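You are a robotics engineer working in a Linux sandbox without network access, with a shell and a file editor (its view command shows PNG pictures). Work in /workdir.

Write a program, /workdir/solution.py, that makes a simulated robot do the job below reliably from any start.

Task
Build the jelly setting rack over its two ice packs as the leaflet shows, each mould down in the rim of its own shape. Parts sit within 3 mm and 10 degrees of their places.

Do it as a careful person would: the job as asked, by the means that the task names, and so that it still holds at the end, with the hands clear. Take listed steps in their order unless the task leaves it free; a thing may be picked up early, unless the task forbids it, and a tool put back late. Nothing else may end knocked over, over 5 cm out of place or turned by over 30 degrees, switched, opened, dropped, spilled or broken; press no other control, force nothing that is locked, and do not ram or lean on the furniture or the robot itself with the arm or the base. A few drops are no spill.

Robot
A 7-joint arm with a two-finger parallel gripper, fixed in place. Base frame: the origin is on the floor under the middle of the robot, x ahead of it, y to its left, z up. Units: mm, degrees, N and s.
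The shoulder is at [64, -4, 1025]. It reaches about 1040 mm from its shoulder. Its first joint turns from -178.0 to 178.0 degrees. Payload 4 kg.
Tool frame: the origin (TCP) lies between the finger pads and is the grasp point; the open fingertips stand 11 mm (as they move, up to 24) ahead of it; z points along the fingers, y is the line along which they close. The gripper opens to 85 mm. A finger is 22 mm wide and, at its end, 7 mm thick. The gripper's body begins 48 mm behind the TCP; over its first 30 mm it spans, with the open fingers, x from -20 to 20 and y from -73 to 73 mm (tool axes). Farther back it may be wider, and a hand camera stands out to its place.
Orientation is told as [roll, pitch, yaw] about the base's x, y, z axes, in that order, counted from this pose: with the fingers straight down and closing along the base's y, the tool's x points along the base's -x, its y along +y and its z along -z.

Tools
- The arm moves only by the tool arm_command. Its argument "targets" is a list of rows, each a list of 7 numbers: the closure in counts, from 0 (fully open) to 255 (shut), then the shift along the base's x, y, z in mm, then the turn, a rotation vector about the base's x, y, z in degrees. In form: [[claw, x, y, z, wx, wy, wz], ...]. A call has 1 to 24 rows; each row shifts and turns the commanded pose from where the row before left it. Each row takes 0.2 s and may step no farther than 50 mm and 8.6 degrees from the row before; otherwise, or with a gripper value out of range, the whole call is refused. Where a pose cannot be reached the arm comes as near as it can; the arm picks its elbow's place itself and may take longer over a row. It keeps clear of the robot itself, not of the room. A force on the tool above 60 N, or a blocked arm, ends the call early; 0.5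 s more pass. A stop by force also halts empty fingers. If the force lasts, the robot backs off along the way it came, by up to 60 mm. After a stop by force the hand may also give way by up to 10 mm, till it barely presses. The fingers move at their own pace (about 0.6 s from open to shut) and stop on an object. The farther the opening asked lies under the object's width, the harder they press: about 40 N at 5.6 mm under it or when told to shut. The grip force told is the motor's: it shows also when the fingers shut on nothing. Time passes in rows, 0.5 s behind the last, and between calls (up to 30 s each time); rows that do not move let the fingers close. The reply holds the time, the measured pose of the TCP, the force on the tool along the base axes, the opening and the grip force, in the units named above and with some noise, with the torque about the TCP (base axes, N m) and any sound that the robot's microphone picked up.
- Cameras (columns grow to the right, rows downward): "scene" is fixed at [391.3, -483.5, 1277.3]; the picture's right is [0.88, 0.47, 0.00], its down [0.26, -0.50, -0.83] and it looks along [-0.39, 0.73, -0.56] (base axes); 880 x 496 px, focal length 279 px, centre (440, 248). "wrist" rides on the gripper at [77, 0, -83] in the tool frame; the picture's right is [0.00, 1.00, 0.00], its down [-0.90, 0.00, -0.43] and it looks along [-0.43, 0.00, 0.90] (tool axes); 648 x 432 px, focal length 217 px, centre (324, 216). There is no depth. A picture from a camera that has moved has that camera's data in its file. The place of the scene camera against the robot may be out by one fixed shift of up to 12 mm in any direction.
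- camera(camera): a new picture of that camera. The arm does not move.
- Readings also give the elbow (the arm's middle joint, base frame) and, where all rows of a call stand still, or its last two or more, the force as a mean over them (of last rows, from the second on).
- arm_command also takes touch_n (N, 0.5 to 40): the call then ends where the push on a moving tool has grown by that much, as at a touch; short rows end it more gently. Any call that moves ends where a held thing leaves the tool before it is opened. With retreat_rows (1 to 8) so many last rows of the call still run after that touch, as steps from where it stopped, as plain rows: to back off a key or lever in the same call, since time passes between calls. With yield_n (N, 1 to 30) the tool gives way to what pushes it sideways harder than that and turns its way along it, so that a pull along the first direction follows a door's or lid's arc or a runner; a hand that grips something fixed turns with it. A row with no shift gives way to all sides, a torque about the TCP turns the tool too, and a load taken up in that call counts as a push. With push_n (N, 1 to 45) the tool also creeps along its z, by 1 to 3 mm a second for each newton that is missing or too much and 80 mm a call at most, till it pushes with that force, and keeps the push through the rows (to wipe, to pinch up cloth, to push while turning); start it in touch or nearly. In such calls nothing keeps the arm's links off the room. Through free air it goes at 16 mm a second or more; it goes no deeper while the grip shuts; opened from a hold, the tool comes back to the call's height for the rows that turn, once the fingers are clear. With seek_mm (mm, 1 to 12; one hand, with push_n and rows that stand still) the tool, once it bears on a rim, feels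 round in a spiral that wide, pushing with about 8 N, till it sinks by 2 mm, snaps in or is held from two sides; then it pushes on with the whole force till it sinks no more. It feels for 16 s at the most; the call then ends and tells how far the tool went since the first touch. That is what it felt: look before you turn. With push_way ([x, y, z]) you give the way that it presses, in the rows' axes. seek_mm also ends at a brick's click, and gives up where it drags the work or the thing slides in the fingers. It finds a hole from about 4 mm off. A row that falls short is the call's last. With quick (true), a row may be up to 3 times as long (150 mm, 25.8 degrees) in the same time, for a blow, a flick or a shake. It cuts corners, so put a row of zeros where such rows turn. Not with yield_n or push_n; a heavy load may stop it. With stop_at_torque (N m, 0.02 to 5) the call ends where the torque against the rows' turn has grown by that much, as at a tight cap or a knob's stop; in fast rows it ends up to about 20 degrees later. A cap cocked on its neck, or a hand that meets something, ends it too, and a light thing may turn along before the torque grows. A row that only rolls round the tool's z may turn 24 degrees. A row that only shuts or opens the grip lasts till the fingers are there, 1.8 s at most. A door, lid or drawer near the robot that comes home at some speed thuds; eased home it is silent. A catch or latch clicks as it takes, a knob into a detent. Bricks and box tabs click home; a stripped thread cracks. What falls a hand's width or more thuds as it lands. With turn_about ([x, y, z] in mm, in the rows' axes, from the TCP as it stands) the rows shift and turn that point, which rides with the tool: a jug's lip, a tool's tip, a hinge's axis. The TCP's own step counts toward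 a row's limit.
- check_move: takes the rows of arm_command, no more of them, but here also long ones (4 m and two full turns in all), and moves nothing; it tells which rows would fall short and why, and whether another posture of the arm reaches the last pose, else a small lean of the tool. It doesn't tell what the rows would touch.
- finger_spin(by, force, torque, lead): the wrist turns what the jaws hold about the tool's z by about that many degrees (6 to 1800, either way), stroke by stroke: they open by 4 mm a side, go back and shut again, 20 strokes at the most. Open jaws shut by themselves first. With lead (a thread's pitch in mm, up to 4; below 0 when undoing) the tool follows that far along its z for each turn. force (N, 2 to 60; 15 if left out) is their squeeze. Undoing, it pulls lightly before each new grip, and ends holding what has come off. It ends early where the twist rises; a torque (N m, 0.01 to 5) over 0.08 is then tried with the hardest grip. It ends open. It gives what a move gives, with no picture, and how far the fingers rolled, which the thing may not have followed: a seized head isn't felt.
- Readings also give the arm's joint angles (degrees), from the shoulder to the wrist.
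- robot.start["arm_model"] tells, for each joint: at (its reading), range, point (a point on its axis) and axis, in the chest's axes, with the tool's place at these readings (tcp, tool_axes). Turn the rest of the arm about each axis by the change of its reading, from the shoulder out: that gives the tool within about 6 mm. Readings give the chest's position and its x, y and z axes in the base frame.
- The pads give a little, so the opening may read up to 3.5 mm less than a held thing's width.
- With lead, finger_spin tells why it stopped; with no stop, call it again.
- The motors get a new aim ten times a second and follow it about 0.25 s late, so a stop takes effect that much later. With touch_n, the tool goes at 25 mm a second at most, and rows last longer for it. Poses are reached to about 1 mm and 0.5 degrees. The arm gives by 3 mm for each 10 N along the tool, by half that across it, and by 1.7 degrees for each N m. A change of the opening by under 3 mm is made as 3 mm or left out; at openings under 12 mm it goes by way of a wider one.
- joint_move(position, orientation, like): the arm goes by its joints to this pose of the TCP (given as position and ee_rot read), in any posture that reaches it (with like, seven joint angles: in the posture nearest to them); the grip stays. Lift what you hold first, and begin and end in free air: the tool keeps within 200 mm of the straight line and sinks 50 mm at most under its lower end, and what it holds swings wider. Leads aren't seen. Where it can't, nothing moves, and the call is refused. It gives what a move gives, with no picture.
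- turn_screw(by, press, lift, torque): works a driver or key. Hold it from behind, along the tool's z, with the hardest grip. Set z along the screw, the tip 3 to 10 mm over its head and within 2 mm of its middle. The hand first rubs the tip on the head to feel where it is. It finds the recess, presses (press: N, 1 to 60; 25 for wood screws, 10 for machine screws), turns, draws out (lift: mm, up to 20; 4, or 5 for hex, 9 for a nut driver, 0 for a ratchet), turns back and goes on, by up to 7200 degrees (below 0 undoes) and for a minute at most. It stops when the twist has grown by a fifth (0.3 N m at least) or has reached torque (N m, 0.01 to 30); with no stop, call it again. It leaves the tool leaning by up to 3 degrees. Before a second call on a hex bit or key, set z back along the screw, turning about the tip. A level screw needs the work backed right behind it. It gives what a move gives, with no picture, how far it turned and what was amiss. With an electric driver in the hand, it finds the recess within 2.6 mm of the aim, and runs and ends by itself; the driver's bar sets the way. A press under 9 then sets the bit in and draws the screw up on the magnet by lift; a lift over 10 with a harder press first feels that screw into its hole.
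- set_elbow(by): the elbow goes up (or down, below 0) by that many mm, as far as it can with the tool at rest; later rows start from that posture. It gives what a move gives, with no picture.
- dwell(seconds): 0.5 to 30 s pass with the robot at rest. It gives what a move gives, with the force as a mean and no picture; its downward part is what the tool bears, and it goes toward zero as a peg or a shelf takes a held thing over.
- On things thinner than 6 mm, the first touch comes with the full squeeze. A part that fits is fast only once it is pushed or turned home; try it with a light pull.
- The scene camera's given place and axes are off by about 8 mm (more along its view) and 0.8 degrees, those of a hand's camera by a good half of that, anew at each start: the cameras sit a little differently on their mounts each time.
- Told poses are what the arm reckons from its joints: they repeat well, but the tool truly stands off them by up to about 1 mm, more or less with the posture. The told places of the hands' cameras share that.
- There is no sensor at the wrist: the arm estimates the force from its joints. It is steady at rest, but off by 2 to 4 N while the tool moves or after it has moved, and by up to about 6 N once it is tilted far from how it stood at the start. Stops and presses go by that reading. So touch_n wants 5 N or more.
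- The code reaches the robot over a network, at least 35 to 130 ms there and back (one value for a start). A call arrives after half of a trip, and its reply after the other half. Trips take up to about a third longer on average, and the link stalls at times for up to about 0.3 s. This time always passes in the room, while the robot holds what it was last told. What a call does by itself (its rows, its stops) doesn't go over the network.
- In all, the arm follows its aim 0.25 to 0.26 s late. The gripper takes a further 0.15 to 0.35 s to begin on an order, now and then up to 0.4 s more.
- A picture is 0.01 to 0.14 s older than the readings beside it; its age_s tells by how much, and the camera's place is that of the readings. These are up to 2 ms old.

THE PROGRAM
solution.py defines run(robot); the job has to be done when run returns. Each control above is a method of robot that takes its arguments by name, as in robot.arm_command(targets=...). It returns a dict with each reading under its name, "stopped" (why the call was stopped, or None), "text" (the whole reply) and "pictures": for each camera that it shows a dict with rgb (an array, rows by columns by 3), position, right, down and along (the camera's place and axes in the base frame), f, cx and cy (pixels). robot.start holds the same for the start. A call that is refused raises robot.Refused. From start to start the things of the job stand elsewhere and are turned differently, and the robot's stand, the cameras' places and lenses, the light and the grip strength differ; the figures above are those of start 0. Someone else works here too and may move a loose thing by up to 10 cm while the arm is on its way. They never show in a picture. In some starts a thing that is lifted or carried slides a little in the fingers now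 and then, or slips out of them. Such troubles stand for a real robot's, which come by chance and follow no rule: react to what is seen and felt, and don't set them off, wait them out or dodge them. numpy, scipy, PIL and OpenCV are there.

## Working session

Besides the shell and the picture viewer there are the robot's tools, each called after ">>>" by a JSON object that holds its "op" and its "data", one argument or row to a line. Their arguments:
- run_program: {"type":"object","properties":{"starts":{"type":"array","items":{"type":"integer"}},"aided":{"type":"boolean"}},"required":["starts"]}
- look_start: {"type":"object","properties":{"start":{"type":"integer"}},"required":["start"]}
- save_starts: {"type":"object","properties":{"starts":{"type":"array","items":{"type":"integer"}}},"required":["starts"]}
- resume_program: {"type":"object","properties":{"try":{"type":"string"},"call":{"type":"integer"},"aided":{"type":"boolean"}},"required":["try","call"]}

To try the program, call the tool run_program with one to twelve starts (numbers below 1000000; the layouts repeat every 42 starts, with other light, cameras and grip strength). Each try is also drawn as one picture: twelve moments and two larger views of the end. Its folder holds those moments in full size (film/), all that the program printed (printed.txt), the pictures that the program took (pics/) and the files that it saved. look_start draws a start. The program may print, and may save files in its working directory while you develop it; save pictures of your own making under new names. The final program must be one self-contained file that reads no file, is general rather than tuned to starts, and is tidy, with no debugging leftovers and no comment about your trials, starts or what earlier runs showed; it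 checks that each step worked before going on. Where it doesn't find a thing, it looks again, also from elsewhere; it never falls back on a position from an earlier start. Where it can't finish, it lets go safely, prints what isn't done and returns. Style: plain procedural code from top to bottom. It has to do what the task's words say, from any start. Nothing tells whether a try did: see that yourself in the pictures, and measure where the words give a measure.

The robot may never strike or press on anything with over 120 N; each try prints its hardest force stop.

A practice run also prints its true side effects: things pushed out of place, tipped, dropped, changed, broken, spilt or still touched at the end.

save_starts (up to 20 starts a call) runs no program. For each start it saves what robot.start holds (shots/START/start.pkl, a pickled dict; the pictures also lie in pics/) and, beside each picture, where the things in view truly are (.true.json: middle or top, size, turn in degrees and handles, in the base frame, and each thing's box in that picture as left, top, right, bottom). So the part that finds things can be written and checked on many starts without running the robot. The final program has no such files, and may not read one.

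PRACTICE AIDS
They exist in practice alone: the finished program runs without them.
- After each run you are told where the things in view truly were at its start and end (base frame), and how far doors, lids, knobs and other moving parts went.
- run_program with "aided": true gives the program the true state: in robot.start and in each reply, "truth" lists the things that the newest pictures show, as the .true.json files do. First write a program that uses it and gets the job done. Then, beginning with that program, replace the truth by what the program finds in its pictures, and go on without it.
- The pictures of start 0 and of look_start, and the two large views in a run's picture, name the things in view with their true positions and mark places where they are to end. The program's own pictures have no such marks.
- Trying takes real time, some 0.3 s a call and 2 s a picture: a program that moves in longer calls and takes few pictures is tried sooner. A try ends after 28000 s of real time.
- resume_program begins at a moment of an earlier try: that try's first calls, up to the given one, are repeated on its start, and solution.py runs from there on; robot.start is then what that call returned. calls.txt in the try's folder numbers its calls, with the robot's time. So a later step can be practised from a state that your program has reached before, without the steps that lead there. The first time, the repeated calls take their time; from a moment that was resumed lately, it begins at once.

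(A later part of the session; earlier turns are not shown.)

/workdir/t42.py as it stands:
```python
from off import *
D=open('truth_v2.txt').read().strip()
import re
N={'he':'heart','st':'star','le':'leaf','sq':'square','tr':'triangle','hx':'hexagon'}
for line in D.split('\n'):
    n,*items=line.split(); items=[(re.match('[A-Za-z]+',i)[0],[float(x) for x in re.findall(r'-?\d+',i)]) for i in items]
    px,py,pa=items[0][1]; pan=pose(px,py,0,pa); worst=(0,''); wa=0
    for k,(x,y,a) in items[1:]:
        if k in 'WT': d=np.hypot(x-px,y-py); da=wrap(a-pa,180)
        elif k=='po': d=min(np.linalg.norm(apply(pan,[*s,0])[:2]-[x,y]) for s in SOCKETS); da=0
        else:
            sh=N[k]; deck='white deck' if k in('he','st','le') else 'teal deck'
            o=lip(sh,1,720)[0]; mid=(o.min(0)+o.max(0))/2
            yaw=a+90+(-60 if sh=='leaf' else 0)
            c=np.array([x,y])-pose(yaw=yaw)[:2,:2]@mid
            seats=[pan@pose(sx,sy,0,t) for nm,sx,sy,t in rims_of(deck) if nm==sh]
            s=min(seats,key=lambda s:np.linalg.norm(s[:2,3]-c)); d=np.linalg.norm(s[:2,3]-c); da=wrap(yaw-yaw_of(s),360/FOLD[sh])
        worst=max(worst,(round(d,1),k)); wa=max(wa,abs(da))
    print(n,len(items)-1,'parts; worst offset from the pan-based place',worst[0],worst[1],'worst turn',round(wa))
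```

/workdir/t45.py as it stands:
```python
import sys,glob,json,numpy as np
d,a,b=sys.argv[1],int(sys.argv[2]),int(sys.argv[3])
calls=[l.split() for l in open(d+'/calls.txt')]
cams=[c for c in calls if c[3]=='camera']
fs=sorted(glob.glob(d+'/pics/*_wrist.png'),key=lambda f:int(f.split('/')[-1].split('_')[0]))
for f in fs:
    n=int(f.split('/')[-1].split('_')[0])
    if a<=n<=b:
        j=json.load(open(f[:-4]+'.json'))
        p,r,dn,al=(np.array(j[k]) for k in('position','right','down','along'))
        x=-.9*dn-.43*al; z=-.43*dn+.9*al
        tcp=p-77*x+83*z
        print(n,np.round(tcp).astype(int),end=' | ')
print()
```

View /workdir/view/hidden.png

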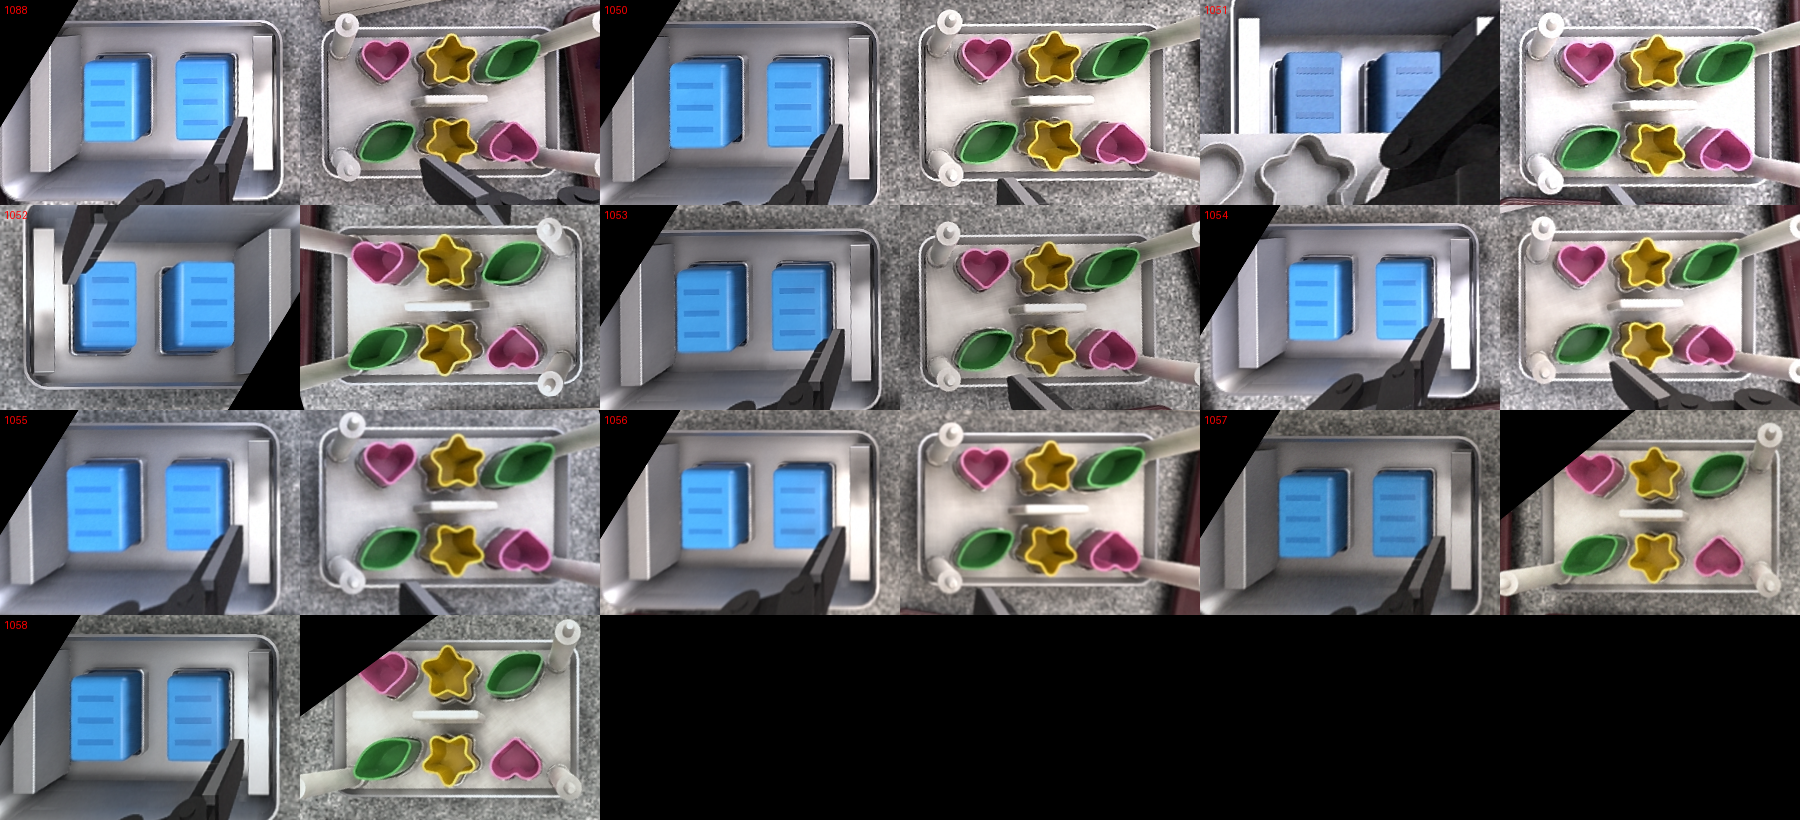

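>>> {"op": "run_program", "data": {
  "starts": [1059,1060,1062,1064,1066,1069,1072,1073,1075,1079,1080,1089]
}}

```text
start 1059: the program ran to its end; ended at 729 s after 472 calls; force stops 0; side effects: none; picture: runs/050_start1059/film.png
truly, at the start (base frame, mm): ice pan middle [730.0, 272.0, 759.0], turned -89.0 degrees; flat ice pack middle [553.0, 361.0, 753.0], turned -96.0 degrees; flat ice pack middle [545.0, 286.0, 753.0], turned -96.0 degrees; mould deck middle [568.0, 583.0, 761.0], turned -92.0 degrees; deep heart mould middle [620.0, 32.0, 755.0], turned -88.0 degrees; deep heart mould middle [545.0, 29.0, 755.0], turned -88.0 degrees; deep star mould middle [551.0, -121.0, 755.0], turned -88.0 degrees; deep star mould middle [695.0, 34.0, 755.0], turned -88.0 degrees; deep leaf mould middle [699.0, -115.0, 755.0], turned -88.0 degrees; deep leaf mould middle [624.0, -118.0, 755.0], turned -88.0 degrees; mould deck middle [724.0, 576.0, 761.0], turned -92.0 degrees; deep square mould middle [771.0, -38.0, 755.0], turned -88.0 degrees; deep square mould middle [696.0, -40.0, 755.0], turned -88.0 degrees; deep triangle mould middle [551.0, -46.0, 755.0], turned -88.0 degrees; deep triangle mould middle [773.0, 37.0, 755.0], turned -88.0 degrees; deep hexagon mould middle [621.0, -43.0, 755.0], turned -88.0 degrees
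truly, at the end (base frame, mm): ice pan middle [730.0, 272.0, 759.0], turned -89.0 degrees; mould deck middle [730.0, 272.0, 786.0], turned -89.0 degrees; deep heart mould middle [694.0, 213.0, 783.0], turned 91.0 degrees; deep star mould middle [695.0, 272.0, 783.0], turned -53.0 degrees; deep leaf mould middle [692.0, 330.0, 783.0], turned -90.0 degrees; mould deck middle [729.0, 271.0, 846.0], turned -89.0 degrees; deep square mould middle [765.0, 330.0, 843.0], turned -89.0 degrees; deep square mould middle [693.0, 213.0, 843.0], turned -89.0 degrees; deep triangle mould middle [695.0, 275.0, 843.0], turned -30.0 degrees; deep triangle mould middle [771.0, 272.0, 843.0], turned -89.0 degrees; deep hexagon mould middle [768.0, 214.0, 843.0], turned -89.0 degrees; deep hexagon mould middle [691.0, 329.0, 843.0], turned -89.0 degrees; rack leg middle [786.0, 175.0, 803.0], turned -94.0 degrees; rack leg middle [673.0, 369.0, 803.0], turned -95.0 degrees; rack leg middle [783.0, 370.0, 803.0], turned -94.0 degrees; rack leg middle [676.0, 173.0, 803.0], turned -95.0 degrees
The rack is built.

start 1060: the program ran to its end; ended at 711 s after 468 calls; force stops 0; side effects: none; picture: runs/050_start1060/film.png
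truly, at the start (base frame, mm): ice pan middle [577.0, 311.0, 759.0], turned -98.0 degrees; flat ice pack middle [388.0, 413.0, 753.0], turned -94.0 degrees; flat ice pack middle [383.0, 337.0, 753.0], turned -94.0 degrees; mould deck middle [430.0, 651.0, 761.0], turned -84.0 degrees; deep heart mould middle [469.0, 105.0, 755.0], turned -91.0 degrees; deep heart mould middle [394.0, 107.0, 755.0], turned -91.0 degrees; deep star mould middle [390.0, -43.0, 755.0], turned -91.0 degrees; deep star mould middle [544.0, 103.0, 755.0], turned -91.0 degrees; deep leaf mould middle [538.0, -46.0, 755.0], turned -91.0 degrees; deep leaf mould middle [463.0, -44.0, 755.0], turned -91.0 degrees; mould deck middle [585.0, 668.0, 761.0], turned -84.0 degrees; deep square mould middle [615.0, 27.0, 755.0], turned -91.0 degrees; deep square mould middle [540.0, 29.0, 755.0], turned -91.0 degrees; deep triangle mould middle [395.0, 32.0, 755.0], turned -91.0 degrees; deep triangle mould middle [622.0, 102.0, 755.0], turned -91.0 degrees; deep hexagon mould middle [465.0, 31.0, 755.0], turned -91.0 degrees
truly, at the end (base frame, mm): ice pan middle [577.0, 311.0, 759.0], turned -98.0 degrees; mould deck middle [576.0, 311.0, 786.0], turned -97.0 degrees; deep heart mould middle [532.0, 258.0, 783.0], turned 82.0 degrees; deep star mould middle [541.0, 317.0, 783.0], turned -61.0 degrees; deep leaf mould middle [547.0, 372.0, 783.0], turned -97.0 degrees; mould deck middle [577.0, 311.0, 846.0], turned -97.0 degrees; deep square mould middle [532.0, 258.0, 843.0], turned -98.0 degrees; deep square mould middle [620.0, 363.0, 843.0], turned -97.0 degrees; deep triangle mould middle [542.0, 319.0, 843.0], turned -37.0 degrees; deep triangle mould middle [618.0, 306.0, 843.0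], turned -97.0 degrees; deep hexagon mould middle [547.0, 373.0, 843.0], turned -97.0 degrees; deep hexagon mould middle [607.0, 248.0, 843.0], turned -37.0 degrees; rack leg middle [509.0, 221.0, 803.0], turned -102.0 degrees; rack leg middle [618.0, 206.0, 803.0], turned -102.0 degrees; rack leg middle [534.0, 415.0, 803.0], turned -101.0 degrees; rack leg middle [643.0, 401.0, 803.0], turned -102.0 degrees
The rack is built.

start 1062: the program ran to its end; ended at 706 s after 465 calls; force stops 0; side effects: none; picture: runs/050_start1062/film.png
truly, at the start (base frame, mm): ice pan middle [597.0, 325.0, 759.0], turned -91.0 degrees; flat ice pack middle [413.0, 419.0, 753.0], turned -88.0 degrees; flat ice pack middle [416.0, 343.0, 753.0], turned -88.0 degrees; mould deck middle [491.0, 671.0, 761.0], turned -91.0 degrees; deep heart mould middle [528.0, 88.0, 755.0], turned -93.0 degrees; deep heart mould middle [453.0, 92.0, 755.0], turned -93.0 degrees; deep star mould middle [446.0, -58.0, 755.0], turned -93.0 degrees; deep star mould middle [603.0, 84.0, 755.0], turned -93.0 degrees; deep leaf mould middle [594.0, -66.0, 755.0], turned -93.0 degrees; deep leaf mould middle [519.0, -62.0, 755.0], turned -93.0 degrees; mould deck middle [647.0, 668.0, 761.0], turned -91.0 degrees; deep square mould middle [673.0, 6.0, 755.0], turned -93.0 degrees; deep square mould middle [598.0, 9.0, 755.0], turned -93.0 degrees; deep triangle mould middle [452.0, 17.0, 755.0], turned -93.0 degrees; deep triangle mould middle [681.0, 80.0, 755.0], turned -93.0 degrees; deep hexagon mould middle [523.0, 13.0, 755.0], turned -93.0 degrees
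truly, at the end (base frame, mm): ice pan middle [597.0, 325.0, 759.0], turned -91.0 degrees; mould deck middle [598.0, 325.0, 786.0], turned -91.0 degrees; deep heart mould middle [560.0, 268.0, 783.0], turned 89.0 degrees; deep star mould middle [562.0, 326.0, 783.0], turned -54.0 degrees; deep leaf mould middle [634.0, 267.0, 783.0], turned -90.0 degrees; deep leaf mould middle [562.0, 383.0, 783.0], turned -91.0 degrees; mould deck middle [598.0, 326.0, 846.0], turned -91.0 degrees; deep square mould middle [561.0, 268.0, 843.0], turned -91.0 degrees; deep square mould middle [636.0, 383.0, 843.0], turned -91.0 degrees; deep triangle mould middle [563.0, 329.0, 843.0], turned -31.0 degrees; deep triangle mould middle [640.0, 325.0, 843.0], turned -91.0 degrees; deep hexagon mould middle [635.0, 267.0, 843.0], turned -90.0 degrees; deep hexagon mould middle [561.0, 384.0, 843.0], turned -91.0 degrees; rack leg middle [541.0, 228.0, 803.0], turned -89.0 degrees; rack leg middle [651.0, 227.0, 803.0], turned -89.0 degrees; rack leg middle [544.0, 424.0, 803.0], turned -89.0 degrees
The rack is built.

start 1064: the program ran to its end; ended at 737 s after 473 calls; force stops 0; side effects: none; picture: runs/050_start1064/film.png
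truly, at the start (base frame, mm): ice pan middle [622.0, 235.0, 759.0], turned -109.0 degrees; flat ice pack middle [423.0, 310.0, 753.0], turned -89.0 degrees; flat ice pack middle [425.0, 234.0, 753.0], turned -89.0 degrees; mould deck middle [488.0, 565.0, 761.0], turned -90.0 degrees; deep heart mould middle [528.0, -17.0, 755.0], turned -94.0 degrees; deep heart mould middle [453.0, -12.0, 755.0], turned -94.0 degrees; deep star mould middle [443.0, -162.0, 755.0], turned -94.0 degrees; deep star mould middle [603.0, -23.0, 755.0], turned -94.0 degrees; deep leaf mould middle [591.0, -172.0, 755.0], turned -94.0 degrees; deep leaf mould middle [516.0, -167.0, 755.0], turned -94.0 degrees; mould deck middle [644.0, 565.0, 761.0], turned -90.0 degrees; deep square mould middle [671.0, -102.0, 755.0], turned -94.0 degrees; deep square mould middle [596.0, -97.0, 755.0], turned -94.0 degrees; deep triangle mould middle [451.0, -87.0, 755.0], turned -94.0 degrees; deep triangle mould middle [680.0, -28.0, 755.0], turned -94.0 degrees; deep hexagon mould middle [521.0, -92.0, 755.0], turned -94.0 degrees
truly, at the end (base frame, mm): ice pan middle [622.0, 235.0, 759.0], turned -109.0 degrees; mould deck middle [622.0, 235.0, 786.0], turned -109.0 degrees; deep heart mould middle [568.0, 192.0, 783.0], turned 71.0 degrees; deep star mould middle [588.0, 247.0, 783.0], turned -73.0 degrees; deep leaf mould middle [606.0, 301.0, 783.0], turned -109.0 degrees; mould deck middle [622.0, 235.0, 846.0], turned -109.0 degrees; deep square mould middle [568.0, 192.0, 843.0], turned -109.0 degrees; deep square mould middle [676.0, 277.0, 843.0], turned -109.0 degrees; deep triangle mould middle [591.0, 251.0, 843.0], turned -49.0 degrees; deep triangle mould middle [661.0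, 221.0, 843.0], turned -108.0 degrees; deep hexagon mould middle [607.0, 302.0, 843.0], turned -109.0 degrees; deep hexagon mould middle [639.0, 168.0, 843.0], turned -109.0 degrees; rack leg middle [538.0, 160.0, 803.0], turned -78.0 degrees; rack leg middle [642.0, 125.0, 803.0], turned -77.0 degrees; rack leg middle [601.0, 345.0, 803.0], turned -78.0 degrees; rack leg middle [706.0, 310.0, 803.0], turned -77.0 degrees
The rack is built.

start 1066: the program ran to its end; ended at 752 s after 482 calls; force stops 0; side effects: none; picture: runs/050_start1066/film.png
truly, at the start (base frame, mm): ice pan middle [691.0, 180.0, 759.0], turned -84.0 degrees; flat ice pack middle [508.0, 259.0, 753.0], turned -87.0 degrees; flat ice pack middle [512.0, 183.0, 753.0], turned -87.0 degrees; mould deck middle [572.0, 465.0, 761.0], turned -90.0 degrees; deep heart mould middle [616.0, -91.0, 755.0], turned -85.0 degrees; deep heart mould middle [542.0, -97.0, 755.0], turned -85.0 degrees; deep star mould middle [555.0, -246.0, 755.0], turned -85.0 degrees; deep star mould middle [691.0, -84.0, 755.0], turned -85.0 degrees; deep leaf mould middle [702.0, -234.0, 755.0], turned -85.0 degrees; deep leaf mould middle [628.0, -240.0, 755.0], turned -85.0 degrees; mould deck middle [728.0, 464.0, 761.0], turned -90.0 degrees; deep square mould middle [771.0, -153.0, 755.0], turned -85.0 degrees; deep square mould middle [696.0, -159.0, 755.0], turned -85.0 degrees; deep triangle mould middle [551.0, -171.0, 755.0], turned -85.0 degrees; deep triangle mould middle [769.0, -78.0, 755.0], turned -85.0 degrees; deep hexagon mould middle [621.0, -165.0, 755.0], turned -85.0 degrees
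truly, at the end (base frame, mm): ice pan middle [691.0, 180.0, 759.0], turned -84.0 degrees; mould deck middle [692.0, 180.0, 786.0], turned -84.0 degrees; deep heart mould middle [661.0, 119.0, 783.0], turned 96.0 degrees; deep star mould middle [656.0, 177.0, 783.0], turned -48.0 degrees; deep leaf mould middle [648.0, 234.0, 783.0], turned -84.0 degrees; deep leaf mould middle [734.0, 126.0, 783.0], turned -84.0 degrees; mould deck middle [691.0, 181.0, 846.0], turned -84.0 degrees; deep square mould middle [661.0, 119.0, 843.0], turned -84.0 degrees; deep square mould middle [722.0, 242.0, 843.0], turned 6.0 degrees; deep triangle mould middle [657.0, 180.0, 843.0], turned -24.0 degrees; deep triangle mould middle [733.0, 185.0, 843.0], turned -84.0 degrees; deep hexagon mould middle [735.0, 127.0, 843.0], turned -144.0 degrees; deep hexagon mould middle [648.0, 234.0, 843.0], turned -83.0 degrees; rack leg middle [736.0, 283.0, 803.0], turned -81.0 degrees; rack leg middle [647.0, 77.0, 803.0], turned -81.0 degrees; rack leg middle [756.0, 88.0, 803.0], turned -81.0 degrees
Setback: the jaws missed the star.
The rack is built.

start 1069: the program ran to its end; ended at 702 s after 453 calls; force stops 0; side effects: none; picture: runs/050_start1069/film.png
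truly, at the start (base frame, mm): ice pan middle [701.0, 206.0, 759.0], turned -92.0 degrees; flat ice pack middle [500.0, 317.0, 753.0], turned -90.0 degrees; flat ice pack middle [500.0, 241.0, 753.0], turned -90.0 degrees; mould deck middle [491.0, 536.0, 761.0], turned -91.0 degrees; deep heart mould middle [589.0, -21.0, 755.0], turned -90.0 degrees; deep heart mould middle [514.0, -21.0, 755.0], turned -90.0 degrees; deep star mould middle [516.0, -172.0, 755.0], turned -90.0 degrees; deep star mould middle [664.0, -20.0, 755.0], turned -90.0 degrees; deep leaf mould middle [664.0, -170.0, 755.0], turned -90.0 degrees; deep leaf mould middle [589.0, -171.0, 755.0], turned -90.0 degrees; mould deck middle [647.0, 532.0, 761.0], turned -91.0 degrees; deep square mould middle [738.0, -95.0, 755.0], turned -90.0 degrees; deep square mould middle [663.0, -95.0, 755.0], turned -90.0 degrees; deep triangle mould middle [518.0, -96.0, 755.0], turned -90.0 degrees; deep triangle mould middle [742.0, -20.0, 755.0], turned -90.0 degrees; deep hexagon mould middle [588.0, -96.0, 755.0], turned -90.0 degrees
truly, at the end (base frame, mm): ice pan middle [701.0, 206.0, 759.0], turned -92.0 degrees; mould deck middle [701.0, 206.0, 786.0], turned -92.0 degrees; deep heart mould middle [662.0, 149.0, 783.0], turned 88.0 degrees; deep star mould middle [666.0, 208.0, 783.0], turned -55.0 degrees; deep leaf mould middle [666.0, 265.0, 783.0], turned -92.0 degrees; deep leaf mould middle [737.0, 146.0, 783.0], turned -92.0 degrees; mould deck middle [701.0, 207.0, 846.0], turned -92.0 degrees; deep square mould middle [662.0, 150.0, 843.0], turned -92.0 degrees; deep square mould middle [739.0, 264.0, 843.0], turned -92.0 degrees; deep triangle mould middle [667.0, 212.0, 843.0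], turned -32.0 degrees; deep triangle mould middle [743.0, 205.0, 843.0], turned -92.0 degrees; deep hexagon mould middle [737.0, 147.0, 843.0], turned -92.0 degrees; deep hexagon mould middle [666.0, 266.0, 843.0], turned -91.0 degrees; rack leg middle [753.0, 107.0, 803.0], turned -92.0 degrees; rack leg middle [643.0, 111.0, 803.0], turned -92.0 degrees; rack leg middle [759.0, 302.0, 803.0], turned -92.0 degrees
The rack is built.

start 1072: the program ran to its end; ended at 762 s after 488 calls; force stops 0; side effects: none; picture: runs/050_start1072/film.png
truly, at the start (base frame, mm): ice pan middle [596.0, 264.0, 759.0], turned -82.0 degrees; flat ice pack middle [430.0, 358.0, 753.0], turned -90.0 degrees; flat ice pack middle [430.0, 282.0, 753.0], turned -90.0 degrees; mould deck middle [457.0, 596.0, 761.0], turned -96.0 degrees; deep heart mould middle [527.0, 33.0, 755.0], turned -95.0 degrees; deep heart mould middle [453.0, 39.0, 755.0], turned -95.0 degrees; deep star mould middle [440.0, -111.0, 755.0], turned -95.0 degrees; deep star mould middle [603.0, 26.0, 755.0], turned -95.0 degrees; deep leaf mould middle [588.0, -123.0, 755.0], turned -95.0 degrees; deep leaf mould middle [513.0, -117.0, 755.0], turned -95.0 degrees; mould deck middle [612.0, 579.0, 761.0], turned -96.0 degrees; deep square mould middle [669.0, -55.0, 755.0], turned -95.0 degrees; deep square mould middle [594.0, -48.0, 755.0], turned -95.0 degrees; deep triangle mould middle [449.0, -36.0, 755.0], turned -95.0 degrees; deep triangle mould middle [680.0, 19.0, 755.0], turned -95.0 degrees; deep hexagon mould middle [520.0, -42.0, 755.0], turned -95.0 degrees
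truly, at the end (base frame, mm): ice pan middle [596.0, 264.0, 759.0], turned -82.0 degrees; mould deck middle [595.0, 264.0, 786.0], turned -82.0 degrees; mould deck middle [595.0, 264.0, 846.0], turned -82.0 degrees; deep square mould middle [624.0, 327.0, 843.0], turned -82.0 degrees; deep square mould middle [566.0, 202.0, 843.0], turned -81.0 degrees; deep triangle mould middle [560.0, 263.0, 843.0], turned -22.0 degrees; deep triangle mould middle [636.0, 271.0, 843.0], turned -82.0 degrees; deep hexagon mould middle [641.0, 213.0, 843.0], turned -82.0 degrees; deep hexagon mould middle [551.0, 316.0, 843.0], turned -82.0 degrees; rack leg middle [635.0, 369.0, 803.0], turned -84.0 degrees; rack leg middle [555.0, 160.0, 803.0], turned -82.0 degrees; rack leg middle [663.0, 175.0, 803.0], turned -82.0 degrees; rack leg middle [527.0, 354.0, 803.0], turned -82.0 degrees; ice tray middle [430.0, 270.0, 748.0], turned -90.0 degrees; shapes tray middle [557.0, -45.0, 748.0], turned -95.0 degrees; leaflet middle [864.0, 308.0, 873.0], turned -86.0 degrees
Setback: the pack has slipped.
The pack has slipped out of the fingers.
The rack is built.

start 1073: the program ran to its end; ended at 761 s after 471 calls; force stops 0; side effects: none; picture: runs/050_start1073/film.png
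truly, at the start (base frame, mm): ice pan middle [743.0, 312.0, 759.0], turned -80.0 degrees; flat ice pack middle [538.0, 406.0, 753.0], turned -95.0 degrees; flat ice pack middle [531.0, 330.0, 753.0], turned -95.0 degrees; mould deck middle [566.0, 638.0, 761.0], turned -92.0 degrees; deep heart mould middle [619.0, 66.0, 755.0], turned -88.0 degrees; deep heart mould middle [544.0, 63.0, 755.0], turned -88.0 degrees; deep star mould middle [551.0, -87.0, 755.0], turned -88.0 degrees; deep star mould middle [695.0, 68.0, 755.0], turned -88.0 degrees; deep leaf mould middle [699.0, -81.0, 755.0], turned -88.0 degrees; deep leaf mould middle [624.0, -84.0, 755.0], turned -88.0 degrees; mould deck middle [722.0, 633.0, 761.0], turned -92.0 degrees; deep square mould middle [771.0, -4.0, 755.0], turned -88.0 degrees; deep square mould middle [696.0, -7.0, 755.0], turned -88.0 degrees; deep triangle mould middle [550.0, -12.0, 755.0], turned -88.0 degrees; deep triangle mould middle [772.0, 72.0, 755.0], turned -88.0 degrees; deep hexagon mould middle [621.0, -9.0, 755.0], turned -88.0 degrees
truly, at the end (base frame, mm): ice pan middle [743.0, 312.0, 759.0], turned -80.0 degrees; mould deck middle [742.0, 312.0, 786.0], turned -80.0 degrees; deep star mould middle [707.0, 304.0, 783.0], turned -116.0 degrees; mould deck middle [742.0, 312.0, 846.0], turned -80.0 degrees; deep square mould middle [768.0, 376.0, 843.0], turned -80.0 degrees; deep square mould middle [716.0, 248.0, 843.0], turned -80.0 degrees; deep triangle mould middle [708.0, 309.0, 843.0], turned -19.0 degrees; deep triangle mould middle [783.0, 319.0, 843.0], turned -80.0 degrees; deep hexagon mould middle [789.0, 260.0, 843.0], turned -140.0 degrees; deep hexagon mould middle [695.0, 362.0,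 843.0], turned -80.0 degrees; rack leg middle [813.0, 225.0, 803.0], turned -84.0 degrees; rack leg middle [705.0, 205.0, 803.0], turned -84.0 degrees; rack leg middle [778.0, 418.0, 803.0], turned -84.0 degrees; rack leg middle [671.0, 398.0, 803.0], turned -84.0 degrees; ice tray middle [531.0, 318.0, 748.0], turned -95.0 degrees; shapes tray middle [658.0, -8.0, 748.0], turned -88.0 degrees
The rack is built.

start 1075: the program ran to its end; ended at 708 s after 456 calls; force stops 0; side effects: none; picture: runs/050_start1075/film.png
truly, at the start (base frame, mm): ice pan middle [628.0, 216.0, 759.0], turned 98.0 degrees; flat ice pack middle [444.0, 312.0, 753.0], turned -88.0 degrees; flat ice pack middle [447.0, 236.0, 753.0], turned -88.0 degrees; mould deck middle [459.0, 546.0, 761.0], turned -86.0 degrees; deep heart mould middle [538.0, -3.0, 755.0], turned -91.0 degrees; deep heart mould middle [463.0, -1.0, 755.0], turned -91.0 degrees; deep star mould middle [461.0, -151.0, 755.0], turned -91.0 degrees; deep star mould middle [613.0, -4.0, 755.0], turned -91.0 degrees; deep leaf mould middle [609.0, -154.0, 755.0], turned -91.0 degrees; deep leaf mould middle [534.0, -152.0, 755.0], turned -91.0 degrees; mould deck middle [614.0, 557.0, 761.0], turned -86.0 degrees; deep square mould middle [685.0, -80.0, 755.0], turned -91.0 degrees; deep square mould middle [610.0, -79.0, 755.0], turned -91.0 degrees; deep triangle mould middle [465.0, -76.0, 755.0], turned -91.0 degrees; deep triangle mould middle [691.0, -6.0, 755.0], turned -91.0 degrees; deep hexagon mould middle [535.0, -78.0, 755.0], turned -91.0 degrees
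truly, at the end (base frame, mm): ice pan middle [628.0, 216.0, 759.0], turned 98.0 degrees; mould deck middle [627.0, 216.0, 786.0], turned -82.0 degrees; deep heart mould middle [599.0, 154.0, 783.0], turned 98.0 degrees; deep star mould middle [592.0, 212.0, 783.0], turned -46.0 degrees; deep leaf mould middle [583.0, 267.0, 783.0], turned -82.0 degrees; deep leaf mould middle [673.0, 163.0, 783.0], turned -82.0 degrees; mould deck middle [627.0, 216.0, 846.0], turned -82.0 degrees; deep square mould middle [600.0, 153.0, 843.0], turned -82.0 degrees; deep square mould middle [656.0, 278.0, 843.0], turned -82.0 degrees; deep triangle mould middle [593.0, 215.0, 843.0], turned -22.0 degrees; deep triangle mould middle [669.0, 221.0, 843.0], turned -81.0 degrees; deep hexagon mould middle [672.0, 163.0, 843.0], turned -82.0 degrees; deep hexagon mould middle [583.0, 269.0, 843.0], turned -82.0 degrees; rack leg middle [696.0, 127.0, 803.0], turned -80.0 degrees; rack leg middle [559.0, 305.0, 803.0], turned -80.0 degrees; rack leg middle [668.0, 321.0, 803.0], turned -79.0 degrees
The rack is built.

start 1079: the program ran to its end; ended at 755 s after 472 calls; force stops 0; side effects: none; picture: runs/050_start1079/film.png
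truly, at the start (base frame, mm): ice pan middle [608.0, 306.0, 759.0], turned -75.0 degrees; flat ice pack middle [430.0, 408.0, 753.0], turned -90.0 degrees; flat ice pack middle [430.0, 332.0, 753.0], turned -90.0 degrees; mould deck middle [452.0, 631.0, 761.0], turned -96.0 degrees; deep heart mould middle [527.0, 89.0, 755.0], turned -89.0 degrees; deep heart mould middle [452.0, 88.0, 755.0], turned -89.0 degrees; deep star mould middle [456.0, -63.0, 755.0], turned -89.0 degrees; deep star mould middle [603.0, 91.0, 755.0], turned -89.0 degrees; deep leaf mould middle [604.0, -59.0, 755.0], turned -89.0 degrees; deep leaf mould middle [529.0, -61.0, 755.0], turned -89.0 degrees; mould deck middle [607.0, 615.0, 761.0], turned -96.0 degrees; deep square mould middle [678.0, 17.0, 755.0], turned -89.0 degrees; deep square mould middle [603.0, 16.0, 755.0], turned -89.0 degrees; deep triangle mould middle [457.0, 13.0, 755.0], turned -89.0 degrees; deep triangle mould middle [680.0, 92.0, 755.0], turned -89.0 degrees; deep hexagon mould middle [528.0, 14.0, 755.0], turned -89.0 degrees
truly, at the end (base frame, mm): ice pan middle [608.0, 306.0, 759.0], turned -75.0 degrees; mould deck middle [608.0, 306.0, 786.0], turned -75.0 degrees; deep heart mould middle [587.0, 240.0, 783.0], turned 105.0 degrees; deep star mould middle [574.0, 295.0, 783.0], turned -111.0 degrees; deep leaf mould middle [557.0, 352.0, 783.0], turned -75.0 degrees; mould deck middle [608.0, 306.0, 846.0], turned -75.0 degrees; deep square mould middle [630.0, 372.0, 843.0], turned -75.0 degrees; deep square mould middle [587.0, 241.0, 843.0], turned -75.0 degrees; deep triangle mould middle [576.0, 293.0, 843.0], turned -135.0 degrees; deep triangle mould middle [649.0, 317.0, 843.0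], turned -76.0 degrees; deep hexagon mould middle [659.0, 259.0, 843.0], turned -75.0 degrees; deep hexagon mould middle [558.0, 353.0, 843.0], turned -15.0 degrees; rack leg middle [580.0, 196.0, 803.0], turned -75.0 degrees; rack leg middle [636.0, 414.0, 803.0], turned -75.0 degrees; rack leg middle [529.0, 386.0, 803.0], turned -75.0 degrees; rack leg middle [686.0, 225.0, 803.0], turned -105.0 degrees
The rack is built.

start 1080: the program ran to its end; ended at 727 s after 467 calls; force stops 0; side effects: none; picture: runs/050_start1080/film.png
truly, at the start (base frame, mm): ice pan middle [621.0, 261.0, 759.0], turned -102.0 degrees; flat ice pack middle [434.0, 365.0, 753.0], turned -88.0 degrees; flat ice pack middle [437.0, 289.0, 753.0], turned -88.0 degrees; mould deck middle [457.0, 608.0, 761.0], turned -93.0 degrees; deep heart mould middle [517.0, 36.0, 755.0], turned -91.0 degrees; deep heart mould middle [442.0, 37.0, 755.0], turned -91.0 degrees; deep star mould middle [440.0, -113.0, 755.0], turned -91.0 degrees; deep star mould middle [593.0, 34.0, 755.0], turned -91.0 degrees; deep leaf mould middle [588.0, -116.0, 755.0], turned -91.0 degrees; deep leaf mould middle [513.0, -114.0, 755.0], turned -91.0 degrees; mould deck middle [613.0, 601.0, 761.0], turned -93.0 degrees; deep square mould middle [664.0, -42.0, 755.0], turned -91.0 degrees; deep square mould middle [589.0, -41.0, 755.0], turned -91.0 degrees; deep triangle mould middle [444.0, -38.0, 755.0], turned -91.0 degrees; deep triangle mould middle [670.0, 33.0, 755.0], turned -91.0 degrees; deep hexagon mould middle [514.0, -39.0, 755.0], turned -91.0 degrees
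truly, at the end (base frame, mm): ice pan middle [621.0, 261.0, 759.0], turned -102.0 degrees; mould deck middle [620.0, 261.0, 786.0], turned -101.0 degrees; deep heart mould middle [572.0, 212.0, 783.0], turned 79.0 degrees; deep star mould middle [585.0, 269.0, 783.0], turned -65.0 degrees; deep leaf mould middle [646.0, 197.0, 783.0], turned -101.0 degrees; mould deck middle [620.0, 261.0, 846.0], turned -102.0 degrees; deep square mould middle [572.0, 211.0, 843.0], turned -102.0 degrees; deep square mould middle [669.0, 310.0, 843.0], turned -102.0 degrees; deep triangle mould middle [587.0, 271.0, 843.0], turned -42.0 degrees; deep triangle mould middle [661.0, 253.0, 843.0], turned -101.0 degrees; deep hexagon mould middle [645.0, 197.0, 843.0], turned -102.0 degrees; deep hexagon mould middle [596.0, 324.0, 843.0], turned -102.0 degrees; rack leg middle [694.0, 345.0, 803.0], turned -99.0 degrees; rack leg middle [547.0, 176.0, 803.0], turned -99.0 degrees; rack leg middle [654.0, 154.0, 803.0], turned -99.0 degrees; rack leg middle [586.0, 368.0, 803.0], turned -99.0 degrees
The rack is built.

start 1089: the program ran to its end; ended at 740 s after 463 calls; force stops 0; side effects: none; picture: runs/050_start1089/film.png
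truly, at the start (base frame, mm): ice pan middle [731.0, 270.0, 759.0], turned 80.0 degrees; flat ice pack middle [526.0, 358.0, 753.0], turned -90.0 degrees; flat ice pack middle [526.0, 282.0, 753.0], turned -90.0 degrees; mould deck middle [550.0, 602.0, 761.0], turned -92.0 degrees; deep heart mould middle [623.0, 22.0, 755.0], turned -90.0 degrees; deep heart mould middle [548.0, 22.0, 755.0], turned -90.0 degrees; deep star mould middle [549.0, -129.0, 755.0], turned -90.0 degrees; deep star mould middle [699.0, 21.0, 755.0], turned -90.0 degrees; deep leaf mould middle [697.0, -128.0, 755.0], turned -90.0 degrees; deep leaf mould middle [622.0, -128.0, 755.0], turned -90.0 degrees; mould deck middle [706.0, 596.0, 761.0], turned -92.0 degrees; deep square mould middle [772.0, -53.0, 755.0], turned -90.0 degrees; deep square mould middle [697.0, -53.0, 755.0], turned -90.0 degrees; deep triangle mould middle [551.0, -53.0, 755.0], turned -90.0 degrees; deep triangle mould middle [776.0, 22.0, 755.0], turned -90.0 degrees; deep hexagon mould middle [622.0, -53.0, 755.0], turned -90.0 degrees
truly, at the end (base frame, mm): ice pan middle [731.0, 270.0, 759.0], turned 80.0 degrees; mould deck middle [730.0, 271.0, 786.0], turned -100.0 degrees; deep heart mould middle [683.0, 220.0, 783.0], turned 79.0 degrees; deep star mould middle [696.0, 278.0, 783.0], turned -64.0 degrees; deep leaf mould middle [703.0, 334.0, 783.0], turned 80.0 degrees; mould deck middle [730.0, 271.0, 846.0], turned -100.0 degrees; deep square mould middle [684.0, 220.0, 843.0], turned -100.0 degrees; deep square mould middle [777.0, 321.0, 843.0], turned -100.0 degrees; deep triangle mould middle [772.0, 263.0, 843.0], turned -100.0 degrees; deep triangle mould middle [697.0, 280.0,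 843.0], turned -40.0 degrees; deep hexagon mould middle [704.0, 334.0, 843.0], turned -100.0 degrees; deep hexagon mould middle [757.0, 207.0, 843.0], turned -100.0 degrees; rack leg middle [694.0, 377.0, 803.0], turned -100.0 degrees; rack leg middle [659.0, 184.0, 803.0], turned -100.0 degrees; rack leg middle [802.0, 357.0, 803.0], turned -100.0 degrees; rack leg middle [767.0, 165.0, 803.0], turned -100.0 degrees
The rack is built.
```

```bash
cd /workdir
cat >> truth_v2.txt <<'EOF'
1059 P730,272,-89 W730,272,-89 he694,213,91 st695,272,-53 le692,330,-90 T729,271,-89 sq765,330,-89 sq693,213,-89 tr695,275,-30 tr771,272,-89 hx768,214,-89 hx691,329,-89 po786,175,0 po673,369,0 po783,370,0 po676,173,0
1060 P577,311,-98 W576,311,-97 he532,258,82 st541,317,-61 le547,372,-97 T577,311,-97 sq532,258,-98 sq620,363,-97 tr542,319,-37 tr618,306,-97 hx547,373,-97 hx607,248,-37 po509,221,0 po618,206,0 po534,415,0 po643,401,0
1062 P597,325,-91 W598,325,-91 he560,268,89 st562,326,-54 le634,267,-90 le562,383,-91 T598,326,-91 sq561,268,-91 sq636,383,-91 tr563,329,-31 tr640,325,-91 hx635,267,-90 hx561,384,-91 po541,228,0 po651,227,0 po544,424,0
1064 P622,235,-109 W622,235,-109 he568,192,71 st588,247,-73 le606,301,-109 T622,235,-109 sq568,192,-109 sq676,277,-109 tr591,251,-49 tr661,221,-108 hx607,302,-109 hx639,168,-109 po538,160,0 po642,125,0 po601,345,0 po706,310,0
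1066 P691,180,-84 W692,180,-84 he661,119,96 st656,177,-48 le648,234,-84 le734,126,-84 T691,181,-84 sq661,119,-84 sq722,242,6 tr657,180,-24 tr733,185,-84 hx735,127,-144 hx648,234,-83 po736,283,0 po647,77,0 po756,88,0
1069 P701,206,-92 W701,206,-92 he662,149,88 st666,208,-55 le666,265,-92 le737,146,-92 T701,207,-92 sq662,150,-92 sq739,264,-92 tr667,212,-32 tr743,205,-92 hx737,147,-92 hx666,266,-91 po753,107,0 po643,111,0 po759,302,0
1072 P596,264,-82 W595,264,-82 T595,264,-82 sq624,327,-82 sq566,202,-81 tr560,263,-22 tr636,271,-82 hx641,213,-82 hx551,316,-82 po635,369,0 po555,160,0 po663,175,0 po527,354,0
1073 P743,312,-80 W742,312,-80 st707,304,-116 T742,312,-80 sq768,376,-80 sq716,248,-80 tr708,309,-19 tr783,319,-80 hx789,260,-140 hx695,362,-80 po813,225,0 po705,205,0 po778,418,0 po671,398,0
1075 P628,216,98 W627,216,-82 he599,154,98 st592,212,-46 le583,267,-82 le673,163,-82 T627,216,-82 sq600,153,-82 sq656,278,-82 tr593,215,-22 tr669,221,-81 hx672,163,-82 hx583,269,-82 po696,127,0 po559,305,0 po668,321,0
1079 P608,306,-75 W608,306,-75 he587,240,105 st574,295,-111 le557,352,-75 T608,306,-75 sq630,372,-75 sq587,241,-75 tr576,293,-135 tr649,317,-76 hx659,259,-75 hx558,353,-15 po580,196,0 po636,414,0 po529,386,0 po686,225,0
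1080 P621,261,-102 W620,261,-101 he572,212,79 st585,269,-65 le646,197,-101 T620,261,-102 sq572,211,-102 sq669,310,-102 tr587,271,-42 tr661,253,-101 hx645,197,-102 hx596,324,-102 po694,345,0 po547,176,0 po654,154,0 po586,368,0
1089 P731,270,80 W730,271,-100 he683,220,79 st696,278,-64 le703,334,80 T730,271,-100 sq684,220,-100 sq777,321,-100 tr772,263,-100 tr697,280,-40 hx704,334,-100 hx757,207,-100 po694,377,0 po659,184,0 po802,357,0 po767,165,0
EOF
python3 t42.py | tail -12; python3 t49.py 1059 1060 1062 1064 1066 1069 1072 1073 1075 1079 1080 1089; python3 t45.py runs/050_start1066 105 190; md5sum solution.py final_v3.py runs/050_start1089/solution.py; grep -n "open(\|pickle\|DBG\|truth" solution.py
```

```text
1059 15 parts; worst offset from the pan-based place 1.4 T worst turn 1
1060 15 parts; worst offset from the pan-based place 2.3 po worst turn 1
1062 15 parts; worst offset from the pan-based place 2.1 hx worst turn 1
1064 15 parts; worst offset from the pan-based place 1.3 tr worst turn 1
1066 15 parts; worst offset from the pan-based place 1.4 hx worst turn 1
1069 15 parts; worst offset from the pan-based place 1.7 sq worst turn 1
1072 12 parts; worst offset from the pan-based place 1.9 po worst turn 1
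1073 13 parts; worst offset from the pan-based place 2.1 po worst turn 1
1075 15 parts; worst offset from the pan-based place 1.3 le worst turn 1
1079 15 parts; worst offset from the pan-based place 1.3 sq worst turn 1
1080 15 parts; worst offset from the pan-based place 1.7 hx worst turn 1
1089 15 parts; worst offset from the pan-based place 1.7 le worst turn 1
105 [691 182 854] | 108 [611 174 854] | 112 [689 -85 815] | 122 [729 183 820] | 130 [730 184 852] | 133 [697 256 852] | 136 [ 553 -244  814] | 145 [ 517 -132  847] | 149 [ 441 -284  847] | 152 [ 517 -105  850] | 156 [ 450 -261  852] | 159 [ 558 -216  817] | 169 [652 175 821] | 177 [652 175 853] | 180 [636  97 852] | 183 [ 626 -239  819] | 
9cd60b0a26608be304a244291568b06f  solution.py
9cd60b0a26608be304a244291568b06f  final_v3.py
9cd60b0a26608be304a244291568b06f  runs/050_start1089/solution.py
```

View /workdir/view/hidden.png

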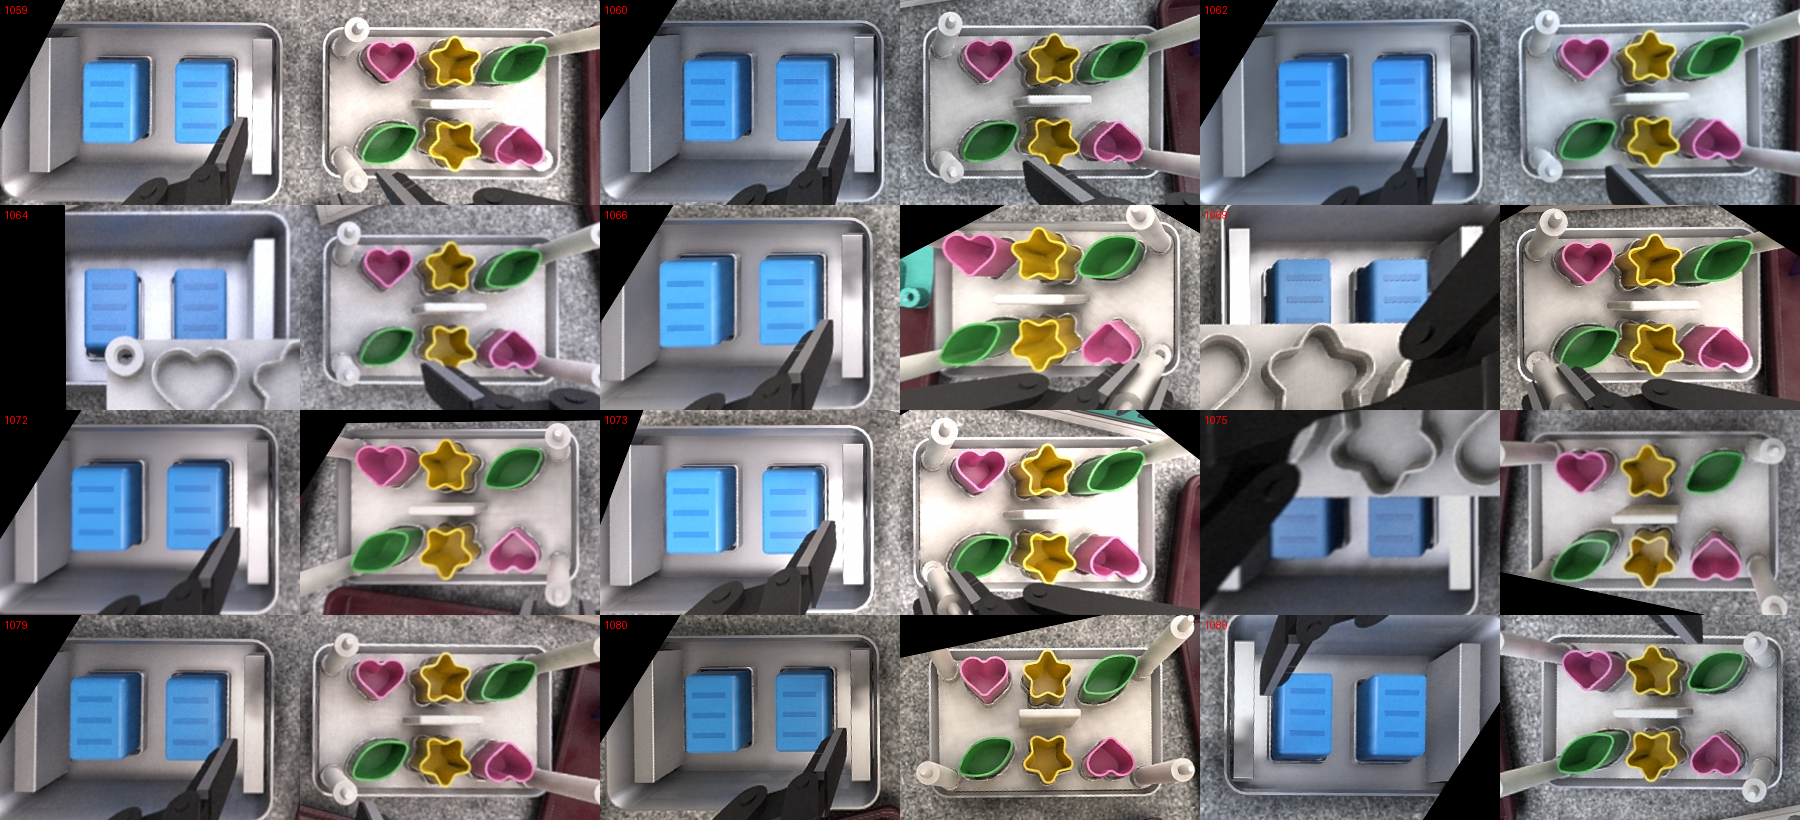

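```bash
cd /workdir && grep -l "Not done" runs/*/printed.txt | while read f; do d=$(dirname $f); echo "$d truth-refs=$(grep -c truth $d/solution.py) :: $(grep 'Not done' $f | cut -c1-110)"; done; grep -v "The rack is built" runs/049_*/printed.txt runs/050_*/printed.txt; grep -l "The rack is built" runs/049_*/printed.txt runs/050_*/printed.txt | wc -l; python3 t42.py | tail -22 | awk '{print $9, $13}' | sort -n | tail -2
```

```text
runs/007_start3 truth-refs=0 :: Not done: no recovery yet.
runs/008_start3 truth-refs=4 :: Not done: no recovery yet.
runs/009_start0 truth-refs=4 :: Not done: no recovery yet.
runs/009_start3 truth-refs=4 :: Not done: no recovery yet.
runs/010_start0 truth-refs=4 :: Not done: no recovery yet.
runs/010_start1 truth-refs=4 :: Not done: no recovery yet.
runs/014_start16 truth-refs=4 :: Not done: the post could not be put in its place. Not in place: teal deck, square, square, triangle, triangle,
runs/014_start19 truth-refs=4 :: Not done: the post could not be put in its place. Not in place: teal deck, square, square, triangle, triangle,
runs/018_start7 truth-refs=8 :: Not done: the white deck could not be put in its place. Not in place: white deck, teal deck, heart, heart, sta
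runs/020_start94 truth-refs=8 :: Not done: the teal deck could not be put in its place. Not in place: teal deck, square, square, triangle, tria
runs/021_start92 truth-refs=8 :: Not done: the post could not be put in its place. Not in place: teal deck, square, square, triangle, triangle,
runs/021_start98 truth-refs=8 :: Not done: the post could not be put in its place. Not in place: teal deck, square, square, triangle, triangle,
runs/021_start99 truth-refs=8 :: Not done: the teal deck could not be put in its place. Not in place: teal deck, square, square, triangle, tria
runs/029_start23 truth-refs=0 :: Not done: the teal deck could not be put in its place. Still to be set: teal deck, square, triangle, hexagon.
runs/030_start218 truth-refs=4 :: Not done: the triangle could not be put in its place. Still to be set: square, triangle, hexagon.
runs/030_start65 truth-refs=4 :: Not done: the teal deck could not be put in its place. Still to be set: teal deck, square, triangle, hexagon.
runs/032_start107 truth-refs=4 :: Not done: the star could not be put in its place. Still to be set: teal deck, heart, star, leaf, square, trian
runs/049_start1051/printed.txt:Setback: the pack has slipped.
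runs/049_start1051/printed.txt:The pack has slipped out of the fingers.
runs/049_start1056/printed.txt:Setback: the post does not come to rest.
runs/050_start1066/printed.txt:Setback: the jaws missed the star.
runs/050_start1072/printed.txt:Setback: the pack has slipped.
runs/050_start1072/printed.txt:The pack has slipped out of the fingers.
22
place turn
place turn
```

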